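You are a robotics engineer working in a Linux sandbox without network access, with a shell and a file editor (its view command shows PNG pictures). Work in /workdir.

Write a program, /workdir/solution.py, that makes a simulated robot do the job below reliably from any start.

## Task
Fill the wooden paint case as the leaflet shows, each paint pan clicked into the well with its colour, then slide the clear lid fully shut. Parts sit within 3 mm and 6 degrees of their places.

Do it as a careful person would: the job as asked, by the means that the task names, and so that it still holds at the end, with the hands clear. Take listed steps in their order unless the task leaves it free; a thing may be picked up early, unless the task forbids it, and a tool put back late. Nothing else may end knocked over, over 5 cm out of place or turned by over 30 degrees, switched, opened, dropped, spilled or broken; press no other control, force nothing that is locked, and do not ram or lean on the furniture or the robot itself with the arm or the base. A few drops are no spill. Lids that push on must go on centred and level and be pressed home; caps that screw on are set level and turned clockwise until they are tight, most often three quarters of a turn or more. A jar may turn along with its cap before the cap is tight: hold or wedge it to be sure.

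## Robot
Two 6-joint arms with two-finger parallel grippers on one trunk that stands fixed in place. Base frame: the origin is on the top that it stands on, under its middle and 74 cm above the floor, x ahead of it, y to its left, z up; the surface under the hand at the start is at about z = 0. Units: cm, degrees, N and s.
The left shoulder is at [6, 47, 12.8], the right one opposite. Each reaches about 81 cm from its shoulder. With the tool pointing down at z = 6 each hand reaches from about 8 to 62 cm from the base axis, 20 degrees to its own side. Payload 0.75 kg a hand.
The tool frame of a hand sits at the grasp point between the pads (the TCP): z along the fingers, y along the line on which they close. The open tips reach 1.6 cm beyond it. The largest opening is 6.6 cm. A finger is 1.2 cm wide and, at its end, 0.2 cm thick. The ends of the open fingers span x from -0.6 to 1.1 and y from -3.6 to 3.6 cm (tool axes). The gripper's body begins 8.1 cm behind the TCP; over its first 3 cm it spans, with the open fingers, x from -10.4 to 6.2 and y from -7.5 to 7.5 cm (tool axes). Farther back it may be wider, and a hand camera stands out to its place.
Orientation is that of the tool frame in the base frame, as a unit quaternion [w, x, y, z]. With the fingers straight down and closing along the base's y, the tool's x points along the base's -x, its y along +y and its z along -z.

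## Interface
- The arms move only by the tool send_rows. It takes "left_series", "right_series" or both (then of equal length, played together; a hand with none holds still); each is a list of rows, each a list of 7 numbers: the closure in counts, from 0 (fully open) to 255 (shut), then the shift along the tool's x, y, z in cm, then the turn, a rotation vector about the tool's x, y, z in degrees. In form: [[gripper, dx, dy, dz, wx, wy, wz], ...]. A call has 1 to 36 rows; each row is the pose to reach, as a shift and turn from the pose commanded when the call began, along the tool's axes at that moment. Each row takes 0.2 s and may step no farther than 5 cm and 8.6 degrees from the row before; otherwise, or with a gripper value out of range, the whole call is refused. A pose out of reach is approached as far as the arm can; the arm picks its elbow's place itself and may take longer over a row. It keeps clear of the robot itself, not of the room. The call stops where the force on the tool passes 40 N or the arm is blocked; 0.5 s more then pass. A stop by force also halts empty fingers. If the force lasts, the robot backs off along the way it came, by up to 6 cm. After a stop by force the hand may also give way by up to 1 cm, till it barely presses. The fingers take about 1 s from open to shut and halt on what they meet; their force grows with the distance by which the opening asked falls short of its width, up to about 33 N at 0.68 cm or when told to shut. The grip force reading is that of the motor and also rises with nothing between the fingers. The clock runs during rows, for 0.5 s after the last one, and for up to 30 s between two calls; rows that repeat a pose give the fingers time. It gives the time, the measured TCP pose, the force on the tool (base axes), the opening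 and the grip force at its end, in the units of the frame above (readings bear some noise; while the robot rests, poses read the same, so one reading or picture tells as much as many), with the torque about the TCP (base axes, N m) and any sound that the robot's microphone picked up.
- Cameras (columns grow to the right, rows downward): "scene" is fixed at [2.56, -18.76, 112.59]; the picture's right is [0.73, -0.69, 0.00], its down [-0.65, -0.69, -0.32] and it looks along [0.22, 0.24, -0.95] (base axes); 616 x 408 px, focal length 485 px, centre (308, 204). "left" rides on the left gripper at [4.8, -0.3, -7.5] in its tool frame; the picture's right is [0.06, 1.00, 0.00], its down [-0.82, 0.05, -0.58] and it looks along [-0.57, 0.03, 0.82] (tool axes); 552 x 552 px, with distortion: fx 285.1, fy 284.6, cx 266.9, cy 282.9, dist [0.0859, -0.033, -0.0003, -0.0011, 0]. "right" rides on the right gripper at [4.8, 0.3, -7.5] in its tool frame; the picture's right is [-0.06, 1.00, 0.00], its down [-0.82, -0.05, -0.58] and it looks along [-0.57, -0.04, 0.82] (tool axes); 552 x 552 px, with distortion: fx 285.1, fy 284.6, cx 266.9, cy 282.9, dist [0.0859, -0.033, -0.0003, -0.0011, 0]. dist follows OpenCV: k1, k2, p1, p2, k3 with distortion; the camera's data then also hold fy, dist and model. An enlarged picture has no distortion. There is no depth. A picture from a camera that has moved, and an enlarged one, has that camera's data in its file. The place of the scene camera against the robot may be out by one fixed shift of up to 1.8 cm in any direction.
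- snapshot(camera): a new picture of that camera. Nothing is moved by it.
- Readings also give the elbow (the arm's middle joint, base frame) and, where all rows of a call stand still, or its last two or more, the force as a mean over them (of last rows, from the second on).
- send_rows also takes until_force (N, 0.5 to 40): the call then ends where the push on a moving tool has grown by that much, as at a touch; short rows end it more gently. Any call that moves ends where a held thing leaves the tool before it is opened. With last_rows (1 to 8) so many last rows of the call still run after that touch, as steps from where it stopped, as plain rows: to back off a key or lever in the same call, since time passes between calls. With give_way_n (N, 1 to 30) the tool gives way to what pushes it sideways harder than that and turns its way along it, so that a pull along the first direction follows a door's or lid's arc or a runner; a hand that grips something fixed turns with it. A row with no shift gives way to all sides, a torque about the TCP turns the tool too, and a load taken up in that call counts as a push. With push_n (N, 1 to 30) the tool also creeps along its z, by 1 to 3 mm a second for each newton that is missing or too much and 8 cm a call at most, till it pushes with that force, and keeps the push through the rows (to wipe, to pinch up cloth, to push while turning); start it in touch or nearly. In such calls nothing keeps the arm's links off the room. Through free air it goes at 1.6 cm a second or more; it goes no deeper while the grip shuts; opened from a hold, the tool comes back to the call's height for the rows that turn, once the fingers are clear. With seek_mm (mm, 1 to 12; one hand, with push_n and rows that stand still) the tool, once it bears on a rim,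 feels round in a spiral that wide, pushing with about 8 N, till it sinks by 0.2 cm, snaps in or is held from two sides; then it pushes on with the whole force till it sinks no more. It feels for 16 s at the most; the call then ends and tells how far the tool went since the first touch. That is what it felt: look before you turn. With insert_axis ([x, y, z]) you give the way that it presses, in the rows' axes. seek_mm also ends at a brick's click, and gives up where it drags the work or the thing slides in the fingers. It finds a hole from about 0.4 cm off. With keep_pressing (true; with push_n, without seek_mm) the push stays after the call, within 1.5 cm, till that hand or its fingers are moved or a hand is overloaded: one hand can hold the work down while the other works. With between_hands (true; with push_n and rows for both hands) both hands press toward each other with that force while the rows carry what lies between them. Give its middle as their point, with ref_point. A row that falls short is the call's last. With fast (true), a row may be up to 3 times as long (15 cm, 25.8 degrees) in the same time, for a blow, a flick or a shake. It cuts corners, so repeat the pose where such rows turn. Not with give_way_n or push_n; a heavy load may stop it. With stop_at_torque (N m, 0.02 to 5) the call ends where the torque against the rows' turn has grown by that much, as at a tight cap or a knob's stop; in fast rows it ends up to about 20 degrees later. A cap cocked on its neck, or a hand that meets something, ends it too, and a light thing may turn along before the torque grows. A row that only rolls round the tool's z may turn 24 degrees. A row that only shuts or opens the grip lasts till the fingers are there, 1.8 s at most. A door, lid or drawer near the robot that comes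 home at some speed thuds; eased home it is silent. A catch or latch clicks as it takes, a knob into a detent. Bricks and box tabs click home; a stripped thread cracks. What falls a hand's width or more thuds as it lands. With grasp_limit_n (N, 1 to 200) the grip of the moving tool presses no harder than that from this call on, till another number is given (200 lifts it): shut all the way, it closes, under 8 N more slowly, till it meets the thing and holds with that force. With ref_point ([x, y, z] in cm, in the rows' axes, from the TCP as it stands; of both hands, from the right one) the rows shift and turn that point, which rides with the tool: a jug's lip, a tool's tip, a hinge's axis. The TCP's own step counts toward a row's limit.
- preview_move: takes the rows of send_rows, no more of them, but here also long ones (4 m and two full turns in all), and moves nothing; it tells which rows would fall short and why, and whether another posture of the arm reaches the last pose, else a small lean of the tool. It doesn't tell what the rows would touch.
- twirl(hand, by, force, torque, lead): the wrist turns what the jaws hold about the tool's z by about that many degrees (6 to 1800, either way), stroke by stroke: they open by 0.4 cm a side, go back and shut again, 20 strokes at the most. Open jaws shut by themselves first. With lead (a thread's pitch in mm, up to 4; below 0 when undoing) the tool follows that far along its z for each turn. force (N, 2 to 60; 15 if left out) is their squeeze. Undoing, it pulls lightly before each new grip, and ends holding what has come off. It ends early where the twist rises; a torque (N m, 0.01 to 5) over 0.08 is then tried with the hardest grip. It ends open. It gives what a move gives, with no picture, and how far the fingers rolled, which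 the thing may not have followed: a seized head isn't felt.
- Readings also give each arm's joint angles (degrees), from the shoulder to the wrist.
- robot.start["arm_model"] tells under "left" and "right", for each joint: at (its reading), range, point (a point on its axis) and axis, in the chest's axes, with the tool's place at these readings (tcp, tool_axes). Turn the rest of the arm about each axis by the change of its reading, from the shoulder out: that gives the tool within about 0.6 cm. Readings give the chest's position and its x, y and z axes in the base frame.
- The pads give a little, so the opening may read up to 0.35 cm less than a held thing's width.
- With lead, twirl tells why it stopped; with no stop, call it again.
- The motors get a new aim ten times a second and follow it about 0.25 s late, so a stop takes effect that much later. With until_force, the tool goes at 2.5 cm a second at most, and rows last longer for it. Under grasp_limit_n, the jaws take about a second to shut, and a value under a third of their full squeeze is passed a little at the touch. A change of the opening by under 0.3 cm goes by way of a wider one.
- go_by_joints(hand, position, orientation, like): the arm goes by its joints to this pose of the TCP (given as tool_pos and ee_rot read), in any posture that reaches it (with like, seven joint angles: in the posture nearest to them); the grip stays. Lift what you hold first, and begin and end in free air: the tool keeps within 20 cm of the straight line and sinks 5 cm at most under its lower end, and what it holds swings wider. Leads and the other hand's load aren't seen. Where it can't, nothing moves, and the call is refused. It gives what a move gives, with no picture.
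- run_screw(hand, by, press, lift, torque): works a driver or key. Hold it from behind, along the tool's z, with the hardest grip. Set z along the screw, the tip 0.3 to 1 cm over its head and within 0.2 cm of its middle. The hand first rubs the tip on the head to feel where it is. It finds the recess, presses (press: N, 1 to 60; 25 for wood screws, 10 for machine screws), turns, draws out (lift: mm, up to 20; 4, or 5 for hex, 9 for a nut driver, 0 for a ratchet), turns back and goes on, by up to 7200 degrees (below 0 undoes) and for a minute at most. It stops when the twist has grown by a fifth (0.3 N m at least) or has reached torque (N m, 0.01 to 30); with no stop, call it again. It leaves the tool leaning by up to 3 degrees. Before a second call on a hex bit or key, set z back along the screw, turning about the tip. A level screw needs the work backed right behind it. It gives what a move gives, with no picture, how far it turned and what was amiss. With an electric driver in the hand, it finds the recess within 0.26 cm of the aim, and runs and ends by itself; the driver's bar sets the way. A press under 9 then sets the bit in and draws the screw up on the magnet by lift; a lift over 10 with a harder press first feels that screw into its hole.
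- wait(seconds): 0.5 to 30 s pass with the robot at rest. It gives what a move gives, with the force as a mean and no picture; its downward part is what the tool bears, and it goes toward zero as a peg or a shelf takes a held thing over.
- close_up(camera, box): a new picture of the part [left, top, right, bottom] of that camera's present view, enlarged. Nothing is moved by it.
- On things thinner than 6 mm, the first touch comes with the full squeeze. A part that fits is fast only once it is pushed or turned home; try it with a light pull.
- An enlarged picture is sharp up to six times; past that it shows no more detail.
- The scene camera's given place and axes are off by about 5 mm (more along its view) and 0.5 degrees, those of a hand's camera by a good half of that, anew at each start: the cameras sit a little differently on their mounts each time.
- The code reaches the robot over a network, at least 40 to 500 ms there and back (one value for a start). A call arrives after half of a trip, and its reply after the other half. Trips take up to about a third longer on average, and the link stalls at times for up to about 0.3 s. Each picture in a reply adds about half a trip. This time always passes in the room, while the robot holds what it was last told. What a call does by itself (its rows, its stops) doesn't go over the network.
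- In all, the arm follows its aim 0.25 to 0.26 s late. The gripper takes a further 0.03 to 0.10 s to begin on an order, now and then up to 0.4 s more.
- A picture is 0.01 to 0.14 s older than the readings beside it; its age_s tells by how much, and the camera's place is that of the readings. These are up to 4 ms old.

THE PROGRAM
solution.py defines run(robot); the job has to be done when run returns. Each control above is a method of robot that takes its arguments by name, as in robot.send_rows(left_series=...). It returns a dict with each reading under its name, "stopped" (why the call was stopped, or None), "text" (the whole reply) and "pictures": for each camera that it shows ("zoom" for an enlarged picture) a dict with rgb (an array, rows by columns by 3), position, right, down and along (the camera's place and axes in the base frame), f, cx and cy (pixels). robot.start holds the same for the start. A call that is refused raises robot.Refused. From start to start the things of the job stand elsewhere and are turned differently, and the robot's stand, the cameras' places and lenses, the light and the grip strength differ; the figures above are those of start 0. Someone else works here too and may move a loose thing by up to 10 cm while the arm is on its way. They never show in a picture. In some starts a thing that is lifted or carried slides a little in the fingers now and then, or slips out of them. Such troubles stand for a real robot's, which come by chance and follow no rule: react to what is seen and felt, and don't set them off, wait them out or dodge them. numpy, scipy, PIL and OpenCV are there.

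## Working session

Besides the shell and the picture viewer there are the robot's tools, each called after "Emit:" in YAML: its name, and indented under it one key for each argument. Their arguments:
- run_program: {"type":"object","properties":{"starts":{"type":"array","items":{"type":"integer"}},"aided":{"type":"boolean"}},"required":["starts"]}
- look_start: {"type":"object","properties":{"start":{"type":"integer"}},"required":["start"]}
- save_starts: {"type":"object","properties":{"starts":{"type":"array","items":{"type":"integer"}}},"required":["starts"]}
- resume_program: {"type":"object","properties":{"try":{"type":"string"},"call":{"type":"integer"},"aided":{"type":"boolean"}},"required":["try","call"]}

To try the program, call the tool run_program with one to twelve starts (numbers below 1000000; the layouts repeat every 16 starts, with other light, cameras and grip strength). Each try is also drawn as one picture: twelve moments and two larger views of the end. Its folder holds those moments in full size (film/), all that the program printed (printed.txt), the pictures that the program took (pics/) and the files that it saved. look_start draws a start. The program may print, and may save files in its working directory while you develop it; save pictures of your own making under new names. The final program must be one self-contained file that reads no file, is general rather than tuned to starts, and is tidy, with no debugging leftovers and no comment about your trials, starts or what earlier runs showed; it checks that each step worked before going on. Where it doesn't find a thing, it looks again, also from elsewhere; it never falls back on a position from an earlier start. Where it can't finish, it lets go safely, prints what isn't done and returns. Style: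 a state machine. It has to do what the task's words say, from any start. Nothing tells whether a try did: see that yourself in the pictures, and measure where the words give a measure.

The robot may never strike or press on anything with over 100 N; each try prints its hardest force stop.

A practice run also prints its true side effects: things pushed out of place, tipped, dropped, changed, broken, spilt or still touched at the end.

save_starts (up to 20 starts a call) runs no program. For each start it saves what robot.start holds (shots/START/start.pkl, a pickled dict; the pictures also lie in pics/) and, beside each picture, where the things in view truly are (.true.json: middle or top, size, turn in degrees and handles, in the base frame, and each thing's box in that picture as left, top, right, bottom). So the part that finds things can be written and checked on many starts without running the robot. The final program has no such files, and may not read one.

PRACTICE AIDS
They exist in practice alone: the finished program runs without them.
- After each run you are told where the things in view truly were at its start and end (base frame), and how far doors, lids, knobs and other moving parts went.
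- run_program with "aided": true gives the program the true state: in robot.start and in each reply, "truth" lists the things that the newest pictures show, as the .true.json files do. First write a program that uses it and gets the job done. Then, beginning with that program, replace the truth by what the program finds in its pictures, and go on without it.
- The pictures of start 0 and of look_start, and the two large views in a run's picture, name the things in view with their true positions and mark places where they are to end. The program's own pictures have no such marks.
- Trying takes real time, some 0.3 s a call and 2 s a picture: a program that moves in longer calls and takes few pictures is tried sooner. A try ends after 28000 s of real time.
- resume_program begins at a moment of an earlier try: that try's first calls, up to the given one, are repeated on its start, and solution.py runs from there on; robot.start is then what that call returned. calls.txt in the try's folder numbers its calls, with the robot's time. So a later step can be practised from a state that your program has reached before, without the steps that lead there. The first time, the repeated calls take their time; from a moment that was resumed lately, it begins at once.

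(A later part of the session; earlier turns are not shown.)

```bash
cd /workdir; ls; wc -l src/*.py dev/*.py; cat dev/build.sh; cat runs/009_start4/printed.txt
```

```text
dev
pics
runs
shots
solution.py
src
start0
tmp
  145 src/00_base.py
  261 src/10_arm.py
  259 src/20_view.py
  123 src/30_shapes.py
  133 src/40_find.py
  133 src/50_plan.py
  184 src/60_job.py
   64 dev/ex0.py
   45 dev/ex1.py
   34 dev/ex2.py
   14 dev/fitarm.py
  108 dev/fitcase.py
   42 dev/lib.py
   16 dev/mont.py
   24 dev/spy.py
   40 dev/t_cal.py
    9 dev/t_cal2.py
   24 dev/t_cal3.py
   26 dev/t_case.py
   15 dev/t_f.py
   22 dev/t_find.py
   10 dev/t_fing.py
   26 dev/t_geo.py
   17 dev/t_geo2.py
   10 dev/t_leaf.py
   17 dev/t_leaf2.py
   14 dev/t_pal.py
    7 dev/t_parts.py
   32 dev/t_plan.py
   12 dev/t_pole.py
   30 dev/util.py
 1896 total
#!/bin/bash
# usage: build.sh [dev files...]  -> solution.py
cd /workdir; cat src/*.py "$@" > solution.py; python3 -c "import ast;ast.parse(open('solution.py').read())"
0/0 STATE find_case
14/11 STATE calibrate
50/36 left sightings 12
92/63 right sightings 23
92/63 case [ 34.45   3.87   0.     0.     0.   -89.97] [ 0.88  0.05 -0.05 -2.76 -1.15  0.78  0.23 -0.18 -0.3   0.1   0.06  0.06  0.05  0.16  0.06  0.03  0.02  0.05] [-0.68 -0.3  -0.64  1.82 -0.15 -0.25  0.13  0.29  0.19 -0.1  -0.04 -0.05 -0.05 -0.16 -0.51  0.16 -0.19  0.18]
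92/63 STATE survey
92/63 leaflet [ 61.68   3.8    0.    -0.    -0.   -90.44] carton [ 64.62 -46.26   0.     0.     0.     3.  ]
92/63 red 6 [22.31 -3.93 45.28]
92/63 orange 3 [31.11 29.05 69.79]
92/63 yellow 3 [ 22.47  20.3  137.99]
92/63 green 7 [34.78 21.73 37.52]
92/63 blue 6 [ 42.24  25.97 156.14]
92/63 purple 8 [18.16  4.59 15.53]
92/63 palette 2 [ 20.09 -28.7  147.7 ]
92/63 eraser 5 [ 25.52 -12.82 172.24]
92/63 brush 4 [  39.14  -13.42 -164.79]
92/63 lid 2 [ 38.77 -39.09 113.34]
92/63 STATE choose
92/63 STATE approach
112/64 plan red left 1.27 [22.27 -3.91  2.37] pitch 12.0
117/65 STATE grasp
117/66 part [ 0.01 -0.   -0.06 -0.    0.05  0.  ] 1.0 48
121/69 grasped [ 0.06  0.11  0.09 -0.21  0.07 -0.1 ] 3.06
122/70 STATE carry
125/71 STATE insert
125/72 held [-0.04  0.    0.06 -0.3   1.38  0.  ] 1.0 42
125/72 case (array([ 0.01, -0.02, -0.  , -0.22, -0.06, -0.06]), np.float64(0.99), 274)
126/73 glided [0.02 0.08 1.28 0.   0.14 0.08]
126/73 settled True 0 [0.02 0.08 1.28 0.   0.14 0.08]
126/74 held [-0.02 -0.    0.02 -0.2   0.06  0.  ] 0.98 41
126/74 case (array([ 0.01, -0.01,  0.02, -0.28, -0.14, -0.07]), np.float64(0.97), 178)
128/75 glided [-0.05  0.13  0.79 -0.    0.32  0.07]
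131/79 settled True 4 [ 0.01 -0.02  0.74 -0.11 -0.07 -0.07]
131/80  down 0.3 [-0.04  0.05  0.71  0.11 -0.01 -0.04] [-9.5 14.6  7.1] [ 0.08  0.3   0.33 -0.09 -0.14  0.19]
132/81  down 0.6 [-0.14  0.03  0.37  0.02  0.33 -0.  ] [-11.9  19.    6.4] [ 0.1   0.23  0.53 -0.33 -0.33  0.22]
133/82  down 0.9 [-0.11  0.08  0.26  0.27  0.29  0.02] [-13.2  19.6   8. ] [ 0.06  0.06  0.5  -0.05 -0.35  0.06]
134/83  down 1.2 [-0.11  0.06  0.24  0.24  0.4   0.02] [-16.9  25.1   8.2] [ 0.07 -0.14  0.33 -0.15 -0.21  0.13]
135/84  down 1.8 [-0.09  0.04  0.06  0.52  0.35 -0.2 ] [-14.6  23.4  11.9] [-0.03 -0.52  0.29  0.14 -0.31  0.15]
135/85  down 2.4 [-0.08  0.04  0.06  0.56  0.6  -0.2 ] [-18.5  27.7  17.3] [-0.01 -0.93 -0.11  0.02  0.12  0.27]
136/86  down 3.2 [-0.08  0.03  0.05  0.79  0.67 -0.3 ] [-19.7  29.8  23.5] [-0.07 -1.61 -0.35  0.19  0.4   0.29]
137/87  down 4.0 [-0.04  0.    0.07  0.79  0.67 -0.3 ] [-22.4  34.   28.8] [-0.08 -2.32 -0.58  0.18  0.52  0.3 ]
138/88    >> ['stopped in row 1 (left hand): the force on the tool passed its limit at 40 N (the readings are from after the stop); the commanded pose is now the measured one']
138/88  down 5.0 [-0.   -0.    0.06  0.79  0.67 -0.31] [-10.3  14.9   4.3] [0. 0. 0. 0. 0. 0.]
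138/89 held [-0.02 -0.01  0.02 -0.17  0.14 -0.  ] 0.93 39
138/89 case (array([ 0.  , -0.01,  0.04, -0.27,  0.02,  0.07]), np.float64(0.97), 142)
138/89 seen [-0.02 -0.    0.07  0.48  0.73 -0.37]
142/93 case (array([-0.04,  0.01, -0.04, -0.15,  0.03,  0.03]), np.float64(0.87), 298)
142/93 final [ 0.03 -0.04 -0.05 -0.38  0.99 -0.  ] 1.0
142/93 STATE choose
142/93 STATE approach
142/93 plan orange left 0.4 [31.27 28.94  2.22] pitch 0.0
144/94 STATE grasp
144/95 part [ 0.04 -0.13 -0.05 -0.    0.03  0.  ] 1.0 48
150/100 grasped [-0.03  0.02  0.1   0.09  0.17 -0.16] 3.07
151/101 STATE carry
155/102 STATE insert
155/103 held [-0.02  0.    0.   -0.5   1.19 -0.  ] 1.0 42
155/103 case (array([ 0.02,  0.01, -0.02, -0.1 , -0.17,  0.02]), np.float64(0.93), 310)
157/104 glided [ 0.14 -0.18  2.2  -0.9  -0.59 -0.03]
158/105 settled True 1 [-0.03  0.02  1.41 -0.22 -0.12  0.01]
158/106 held [-0.02 -0.01  0.03 -0.22  0.29 -0.  ] 1.0 43
158/106 case (array([ 0.04,  0.  ,  0.08, -0.13, -0.17, -0.07]), np.float64(0.91), 208)
159/107 glided [ 0.21 -0.21  1.29 -0.89 -0.33  0.19]
167/117 settled False 10 [-0.   -0.1   0.77  0.02  0.14 -0.03]
168/118  down 0.3 [-0.   -0.04  0.76  0.25  0.15 -0.03] [-6.   8.7 -1.5] [ 0.04 -0.75  0.28 -0.1  -0.29 -0.05]
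169/119  down 0.6 [-0.09 -0.04  0.39  0.48  0.5  -0.02] [-6.2  7.5 -1.3] [ 0.02 -0.63  0.19 -0.24 -0.26 -0.04]
169/120  down 0.9 [-0.04 -0.05  0.29  0.37  0.38 -0.01] [-0.2  1.6  1.9] [ 0.04 -0.95  0.38 -0.21 -0.61 -0.05]
170/121  down 1.2 [-0.13  0.11 -0.04  0.93  0.73  0.  ] [-6.8  8.8 -0.6] [ 0.04 -0.9   0.36 -0.14 -0.31 -0.06]
171/122  down 1.8 [-0.09  0.06 -0.06  1.04  0.85 -0.12] [-8.4 10.5  5.8] [ 0.05 -1.27 -0.11 -0.16  0.04  0.08]
172/123  down 2.4 [-0.1   0.05 -0.06  1.04  0.85 -0.12] [-9.2 13.3 12.3] [ 0.04 -1.92 -0.12 -0.16  0.04  0.07]
173/124  down 3.2 [-0.07  0.02 -0.06  1.04  0.84 -0.47] [-4.4  5.5 20.9] [ 0.03 -2.69 -0.31 -0.16  0.12  0.41]
173/125  down 4.0 [-0.07  0.   -0.06  1.04  1.07 -0.47] [-15.   19.4  23.5] [ 0.1  -3.41 -0.57 -0.35  0.37  0.54]
174/126    >> ['stopped in row 1 (left hand): the force on the tool passed its limit at 40 N (the readings are from after the stop); the commanded pose is now the measured one']
174/126  down 5.0 [-0.03  0.01 -0.08  1.26  1.19 -0.6 ] [-6.1  7.9 -4. ] [0. 0. 0. 0. 0. 0.]
174/127 held [-0.01  0.01  0.    0.23  0.13  0.  ] 1.0 42
174/127 case (array([-0.04, -0.01, -0.03, -0.17, -0.07, -0.02]), np.float64(0.95), 173)
174/127 seen [-0.04 -0.02  0.03  1.4   1.27 -0.58]
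178/131 case (array([-0.01,  0.03, -0.01, -0.14, -0.13,  0.01]), np.float64(0.84), 323)
178/131 final [-0.06 -0.04  0.08 -0.26  1.74 -0.  ] 1.0
178/131 STATE choose
178/131 STATE approach
178/131 plan green left 0.09 [34.94 21.61  2.22] pitch 0.0
180/132 STATE grasp
180/133 part [-0.  0.  0.  0.  0.  0.] 0.0 0
180/133 TROUBLE the green is not where it was
183/135 STATE choose
183/135 STATE approach
185/136 plan palette right 0.4 [ 20.26 -28.81   2.2 ] pitch 0.0
188/137 STATE grasp
188/138 part [-0.05  0.16 -0.09 -0.03 -0.09  0.19] 0.79 128
193/142 grasped [ 0.01 -0.06  0.08  0.66  0.05 -0.51] 0.22
194/143 STATE carry
200/144 STATE insert
200/145 held [ 0.06 -0.   -0.02 -0.29 -1.29  0.46] 0.89 63
200/145 case (array([-0.04, -0.02,  0.01,  0.  ,  0.12,  0.13]), np.float64(0.79), 98)
202/146 glided [-0.08 -0.04  1.35  0.22 -0.   -0.12]
202/146 settled True 0 [-0.08 -0.04  1.35  0.22 -0.   -0.12]
202/147 held [ 0.   -0.    0.01 -0.   -0.19 -0.01] 0.83 59
202/147 case None
202/147 TROUBLE no case
205/149 STATE choose
205/149 STATE approach
205/149 plan eraser right 1.79 [ 25.72 -12.85   2.22] pitch 0.0
208/150 STATE grasp
208/151 part [ 0.02  0.12 -0.1  -0.01  0.01 -0.9 ] 1.0 73
213/155 grasped [ 0.02 -0.14  0.29  0.66  0.37 -0.21] 1.87
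214/156 STATE carry
220/157 STATE insert
220/158 held [-0.07 -0.   -0.21 -0.45  2.22  0.06] 1.0 43
220/158 case (array([ 0.03,  0.01,  0.05, -0.  , -0.23, -0.08]), np.float64(0.79), 171)
222/159 glided [ 0.02 -0.07  1.3   0.2   0.15 -0.02]
222/159 settled True 0 [ 0.02 -0.07  1.3   0.2   0.15 -0.02]
222/160 held [-0.   -0.01  0.   -0.31  0.44 -0.06] 1.0 44
222/160 case None
222/160 TROUBLE no case
225/162 STATE choose
225/162 STATE approach
225/162 plan brush right 2.51 [ 39.1  -13.44   2.  ] pitch 12.0
228/163 STATE grasp
228/164 part [ 0.18 -0.   -0.01 -0.    0.04  0.06] 0.89 107
233/168 grasped [ 0.3   0.19  0.11 -0.35  0.77 -0.13] 1.11
234/169 STATE carry
241/170 STATE insert
241/171 held [-0.11 -0.    0.25  0.08 -1.87  0.31] 0.89 79
241/171 case (array([ 0.01,  0.01,  0.03,  0.32, -0.04,  0.05]), np.float64(0.97), 103)
243/172 glided [ 0.03  0.07  1.14 -0.2  -0.32 -0.03]
243/172 settled True 0 [ 0.03  0.07  1.14 -0.2  -0.32 -0.03]
243/173 held [ 0.42 -0.    0.06  0.43  0.88  0.11] 0.78 69
243/173 case None
243/173 TROUBLE no case
246/175 STATE choose
```

```bash
cd /workdir; cat src/00_base.py src/10_arm.py
```

```text
"""Fill the paint case as its leaflet shows and slide the lid shut.

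Both arms first calibrate themselves by looking at the case, whose shape is known.  Every part is
then located, in the hand and in the case, by fitting its edges to the pictures of a hand camera.
Units are cm, degrees, N and s; a pose is a 4 x 4 matrix.
"""
import itertools
import math
from collections import namedtuple

import cv2
import numpy as np
from scipy.optimize import least_squares
from scipy.spatial import ConvexHull
from scipy.spatial.transform import Rotation


class Trouble(Exception):
    """A step did not work; the state machine decides how to go on."""


# ---------------------------------------------------------------------------------------------
# Poses and solids
# ---------------------------------------------------------------------------------------------

inv = np.linalg.inv
norm = np.linalg.norm
UP = np.array([0.0, 0.0, 1.0])


def turn(x=0.0, y=0.0, z=0.0):
    """Rotation matrix of a rotation vector."""
    return cv2.Rodrigues(np.radians([x, y, z]))[0]


def rotvec(R):
    return np.degrees(Rotation.from_matrix(R).as_rotvec())


def pose(p=(0, 0, 0), R=None):
    T = np.eye(4)
    T[:3, 3] = p
    if R is not None:
        T[:3, :3] = R
    return T


def flat(x, y, yaw=0.0, z=0.0):
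    """Pose of something that lies level."""
    return pose((x, y, z), turn(z=yaw))


def blend(A, B, share):
    return A @ twist(untwist(inv(A) @ B) * share)


def twist(v):
    """Pose from a shift and a rotation vector."""
    return pose(v[:3], turn(*v[3:]))


def untwist(T):
    return np.r_[T[:3, 3], rotvec(T[:3, :3])]


def raised(T, dz):
    return pose((0, 0, dz)) @ T


def apply(T, points):
    return np.asarray(points, float) @ T[:3, :3].T + T[:3, 3]


def yaw_of(T):
    return math.degrees(math.atan2(T[1, 0], T[0, 0]))


def tilt_of(T):
    return math.degrees(math.acos(np.clip(T[2, 2], -1, 1)))


def levelled(T, z=0.0):
    return flat(T[0, 3], T[1, 3], yaw_of(T), z)


def wrap(angle, period=360.0):
    return (angle + period / 2) % period - period / 2


def apart(A, B):
    """Horizontal distance between two poses."""
    return norm(A[:2, 3] - B[:2, 3])


def tool_down(p, yaw=0.0, pitch=0.0):
    """Tool pose with the fingers down, leaning by pitch toward the heading yaw."""
    return pose(p, turn(z=yaw) @ turn(y=-pitch) @ np.diag([-1.0, 1.0, -1.0]))


def corners(xs, ys, zs):
    return np.array(list(itertools.product(xs, ys, zs)), float)


def ring(radius, z, n=32, centre=(0.0, 0.0)):
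    a = np.arange(n) * 2 * np.pi / n
    return np.c_[centre[0] + radius * np.cos(a), centre[1] + radius * np.sin(a), np.full(n, z)]


class Solid:
    """A convex body, kept as its faces' planes."""

    def __init__(self, points, planes=None):
        self.points = np.asarray(points, float)
        if planes is None:
            planes = np.unique(ConvexHull(self.points).equations.round(6), axis=0)
        self.planes = planes

    def at(self, T):
        return Solid(apply(T, self.points), self.planes @ inv(T))

    def grown(self, margin):
        return Solid(self.points, self.planes - (0, 0, 0, margin))

    def distance(self, points):
        """Distance of the points from the body (a lower bound; negative inside)."""
        return (points @ self.planes[:, :3].T + self.planes[:, 3]).max(axis=-1)

    def hides(self, points, eye, margin):
        """Which points the body, grown by margin, hides from the eye."""
        start = points @ self.planes[:, :3].T + self.planes[:, 3] - margin
        end = self.planes[:, :3] @ eye + self.planes[:, 3] - margin
        cross = start / (start - end + 1e-12)
        enter = np.where(start > 0, cross, 0).max(axis=1)
        leave = np.where(end > 0, cross, 1).min(axis=1)
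        return ~((start > 0) & (end > 0)).any(axis=1) & (enter < leave)


def box(xs, ys, zs):
    return Solid(corners(xs, ys, zs))




def post(radius, bottom, top):
    return Solid(np.r_[ring(radius, bottom, 12), ring(radius, top, 12)])
# ---------------------------------------------------------------------------------------------
# Arms
# ---------------------------------------------------------------------------------------------

UPPER_ARM, FOREARM, HAND, ELBOW_KINK = 30.594, 30.0, 19.97, 11.31
LINK_TO_TOOL = np.array([[0.0, 0.0, 1.0], [0.0, 1.0, 0.0], [-1.0, 0.0, 0.0]])
JOINT_MIN = np.array([-165, -98, 33, -110, 15, -165])
JOINT_MAX = np.array([165, 64, 173, 110, 120, 165])
WIDEST = 6.6
FINGERTIP = 1.6

# Calibration: joint offsets, camera on its mount, shift of the base, sag under the arm's weight.
CAL_SIGMA = np.r_[[0.8] * 3, [3.0] * 3, [0.3] * 3, [0.3] * 3, 0.6, 0.3, 0.3, [0.3] * 3]


def finger_solids(width):
    """The two fingers in the tool frame: a wedge and a knuckle each."""
    solids = []
    for s in (1, -1):
        y = s * width / 2
        wedge = np.r_[corners((-0.15, 0.9), (y, y + s * 0.2), (FINGERTIP,)),
                      corners((-1.3, 2.9), (y, y + s * 2.2), (-5.0,))]
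        solids += [Solid(wedge), box((-3.5, 3.55), (y, y + s * 2.3), (-8.1, -5.3))]
    return solids


def hand_points(width):
    """Points on the skin of the hand, in the tool frame."""
    points = []
    for h in (0, 0.5, 1, 1.6, 2.3, 3.2, 4.5, 6.6, 8.5):
        ys = np.array([width / 2, width / 2 + min(0.2 + 0.3 * h, 2.3)])
        points.append(corners((-0.6 - 0.2 * h, 0.2, 0.9 + 0.33 * h), np.r_[ys, -ys], (FINGERTIP - h,)))
    points.append(corners(np.linspace(-4, 6.2, 4), np.linspace(-7.5, 7.5, 6), (-8.1, -11.1)))
    points.append(corners((-7, -10.4), (-4, 0, 4), (-8.1, -11.1)))
    points.append(corners((-13.5, -9, -4, 4), (-4, 0, 4), (-11.5, -15, -19)))
    return np.concatenate(points)


HAND_BLOCK = Solid(hand_points(WIDEST))


class Arm:
    """One arm: its calibrated kinematics, its hand camera and moves that allow for friction."""

    def __init__(self, robot, side):
        self.robot, self.side = robot, side
        self.sign = 1 if side == "left" else -1
        self.shoulder = np.add(robot.start["chest position"],
                               robot.start["arm_model"][side]["point"][1])
        self.cal = np.zeros(len(CAL_SIGMA))
        self.balance = np.ones(3)
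        self.closure = 0
        self.heard = ""
        self.read(robot.start)
        self.mount = inv(self.nominal(self.q)) @ camera_pose(robot.start["pictures"][side])
        self.aim = self.q.copy()

    # Kinematics.  Joint vectors are in terms of the readings; poses are true ones.

    def links(self, q):
        waist = turn(z=q[0])
        elbow = self.shoulder + waist @ turn(y=q[1] + ELBOW_KINK)[:, 2] * UPPER_ARM
        forearm = waist @ turn(y=q[1] + q[2] - 90)
        wrist = elbow + forearm[:, 0] * FOREARM
        R = forearm @ turn(x=q[3]) @ turn(y=q[4]) @ turn(x=q[5]) @ LINK_TO_TOOL
        return elbow, wrist, pose(wrist + HAND * R[:, 2], R)

    def nominal(self, q):
        return self.links(q)[2]

    def nominal_joints(self, T):
        w = T[:3, 3] - HAND * T[:3, 2] - self.shoulder
        r, d = math.hypot(w[0], w[1]), norm(w)
        if not 3 < d < UPPER_ARM + FOREARM:
            return None
        waist = math.degrees(math.atan2(w[1], w[0]))
        inner = math.acos((UPPER_ARM ** 2 + FOREARM ** 2 - d * d) / (2 * UPPER_ARM * FOREARM))
        rise = math.acos((UPPER_ARM ** 2 + d * d - FOREARM ** 2) / (2 * UPPER_ARM * d))
        elbow = 180 + ELBOW_KINK - math.degrees(inner)
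        shoulder = 90 - ELBOW_KINK - math.degrees(math.atan2(w[2], r) + rise)
        M = (turn(z=waist) @ turn(y=shoulder + elbow - 90)).T @ T[:3, :3] @ LINK_TO_TOOL.T
        wrist = math.atan2(M[1, 0], -M[2, 0]), math.acos(np.clip(M[0, 0], -1, 1)), \
            math.atan2(M[0, 1], M[0, 2])
        return np.r_[waist, shoulder, elbow, np.degrees(wrist)]

    @staticmethod
    def levers(q):
        """How much of the arm's weight bears on shoulder, elbow and wrist (0 to 1)."""
        wrist = math.cos(math.radians(q[1] + q[2] + q[4] - 90))
        elbow = 0.8 * math.cos(math.radians(q[1] + q[2] - 90)) + 0.2 * wrist
        shoulder = 0.55 * math.sin(math.radians(q[1] + ELBOW_KINK)) + 0.45 * elbow
        return np.array([shoulder, elbow, wrist])

    def offsets(self, q, cal):
        offsets = cal[:6].copy()
        offsets[[1, 2, 4]] += cal[15:18] * self.levers(q)
        return offsets

    def forward(self, q, cal=None):
        cal = self.cal if cal is None else cal
        return pose(cal[12:15]) @ self.nominal(q + self.offsets(q, cal))

    def camera(self, q, cal=None):
        cal = self.cal if cal is None else cal
        return self.forward(q, cal) @ self.mount @ twist(cal[6:12])

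    def joints(self, T):
        """Joints that put the tool at T, or None if it is out of reach."""
        q = self.nominal_joints(pose(-self.cal[12:15]) @ T)
        if q is None:
            return None
        q = q - self.offsets(q - self.cal[:6], self.cal)
        return q if np.all((q >= JOINT_MIN) & (q <= JOINT_MAX)) else None

    @property
    def tool(self):
        return self.forward(self.q)

    def heading(self, p):
        """Direction of a point as seen from the shoulder."""
        return math.degrees(math.atan2(p[1] - self.shoulder[1], p[0] - self.shoulder[0]))

    def skin(self, q, hand):
        """Points on the hand and the forearm."""
        elbow, wrist, T = self.links(q + self.cal[:6])
        forearm = np.linspace(wrist, elbow, 6)[:, None] + corners((-3, 3), (-3, 3), (-3,))
        return np.r_[apply(T, hand), forearm.reshape(-1, 3)] + self.cal[12:15]

    # Motion

    def read(self, reply):
        w, x, y, z = reply[self.side + "_ee_rot"]
        T = pose(reply[self.side + "_tool_pos"], Rotation.from_quat([x, y, z, w]).as_matrix())
        self.q = self.nominal_joints(T)
        self.width = reply[self.side + "_width"]
        self.force = np.array(reply[self.side + "_ft_force"])

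    def sync(self):
        """Command the present pose outright, so that the commanded pose is known."""
        T = self.nominal(self.q + self.drag(self.q, np.zeros(6)))
        x, y, z, w = Rotation.from_matrix(T[:3, :3]).as_quat().tolist()
        try:
            self.read(self.robot.go_by_joints(hand=self.side, position=T[:3, 3].tolist(),
                                              orientation=[w, x, y, z]))
            self.aim = self.nominal_joints(T)
        except self.robot.Refused:
            self.aim = self.q.copy()

    def drag(self, q, way):
        """How far the aim has to lead the joints for them to move the given way (+1, 0, -1)."""
        load = max(self.levers(q)[0], 0.1)
        sag = np.array([0, 1.4 * load + 0.07, 0.4, 0, 0.05, 0])
        friction = np.array([0.08, 0.35 + 0.55 * load, 0.35, 0.12, 0.1, 0.15])
        return way * friction - sag

    def send(self, aims, **options):
        """Send one row for each aim.  Tells whether all of them ran."""
        back = inv(self.nominal(self.aim))
        rows = [[int(self.closure), *untwist(back @ self.nominal(a)).tolist()] for a in aims]
        reply = self.robot.send_rows(**{self.side + "_series": rows}, **options)
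        self.read(reply)
        self.heard += reply["text"]
        if reply["stopped"] or "out of reach" in reply["text"]:
            self.aim = self.q.copy()
            return False
        self.aim = np.array(aims[-1])
        return True

    def drive(self, aims, **options):
        """Send any number of aims, in as many calls as the rows' limits need."""
        chain, last = [], self.aim
        for aim in aims:
            step = untwist(inv(self.nominal(last)) @ self.nominal(aim))
            n = math.ceil(max(norm(step[:3]) / 4.5, norm(step[3:]) / 7.5, 0.01))
            chain += list(np.linspace(last, aim, n + 1)[1:])
            last = aim
        while chain:
            back = inv(self.nominal(self.aim))
            n = 1
            while n < min(36, len(chain)) and norm(untwist(back @ self.nominal(chain[n]))[3:]) < 140:
                n += 1
            if not self.send(chain[:n], **options):
                return False
            chain = chain[n:]
        return True

    def follow(self, path, speed=3.2):
        """Move along a path of joint vectors, at speed cm a row."""
        path = np.array([self.q, *path])
        poses = [self.nominal(q) for q in path]
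        steps = [untwist(inv(a) @ b) for a, b in zip(poses, poses[1:])]
        clock = np.cumsum([0] + [max(norm(s[:3]) / speed, norm(s[3:]) / min(2.2 * speed, 6.5), 1e-6)
                                 for s in steps])
        rows = math.ceil(clock[-1]) + 1
        ticks = np.cumsum([0.5] + [1.0] * (rows - 2) + [0.5])
        way, last, aims = np.zeros(6), self.q, []
        for t in ticks / ticks[-1] * clock[-1]:
            q = np.array([np.interp(t, clock, column) for column in path.T])
            way = np.where(np.abs(q - last) > 0.02, np.sign(q - last), way)
            aims.append(q + self.drag(q, way))
            last = q
        return self.drive(aims)

    def line(self, start, end):
        """Joint path for a straight move between two poses, or None if it is out of reach."""
        step = untwist(inv(start) @ end)
        n = math.ceil(max(norm(step[:3]), norm(step[3:]) / 4, 1))
        path = [self.joints(start @ twist(step * k / n)) for k in range(1, n + 1)]
        if any(q is None for q in path) or np.abs(np.diff(path, axis=0)).max(initial=0) > 45:
            return None
        return path

    def glide(self, goal, speed=2.0):
        """Move straight to the goal."""
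        path = self.line(self.tool, goal) or [self.joints(goal)]
        if path[-1] is None or np.abs(path[0] - self.q).max() > 45:
            raise Trouble(f"the {self.side} hand cannot reach where it has to go")
        return self.follow(path, speed)

    def nudge(self, target, movable):
        """Aim the movable joints so that they come to rest at the target."""
        way = np.sign(target - self.q)
        lead = way * np.maximum(way * (self.aim - self.q), way * self.drag(self.q, 0.7 * way))
        return self.drive([np.where(movable, target + lead, self.aim)])

    def settle(self, goal, point=(0, 0, 0), tolerance=(0.1, 0.1, 0.15, 1.5, 1.5, 1.5), tries=8):
        """Bring a point that rides with the tool to where it is when the tool is at goal.

        tolerance holds the shifts and turns allowed, in base axes.  The large joints stick and
        slip, so the wrist does as much as it can.  Tells whether the tolerance was met.
        """
        place = apply(goal, point)

        def miss(q):
            T = self.forward(q)
            return np.r_[apply(T, point) - place, rotvec(T[:3, :3] @ goal[:3, :3].T)] / tolerance

        for _ in range(tries):
            error = miss(self.q)
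            if np.abs(error).max() < 1:
                return True
            slopes = np.array([(miss(self.q + d) - error) / 0.1 for d in 0.1 * np.eye(6)]).T
            for joints in ([4], [3], [5], [3, 4], [3, 4, 5], [1, 3, 4, 5], [0, 1, 3, 4, 5], list(range(6))):
                change = np.zeros(6)
                change[joints] = np.linalg.lstsq(slopes[:, joints], -error, rcond=1e-3)[0]
                if np.abs(error + slopes @ change).max() < 0.7:
                    break
            if not self.nudge(self.q + change, np.abs(change) > 0.02):
                return False
        return np.abs(miss(self.q)).max() < 1

    def grip(self, width, **options):
        """Open or shut the fingers to a width."""
        self.closure = round(255 * np.clip(1 - width / WIDEST, 0, 1))
        self.send([self.aim], **options)

    def look(self):
        picture = self.robot.snapshot(camera=self.side)["pictures"][self.side]
        return View(self, picture)
```

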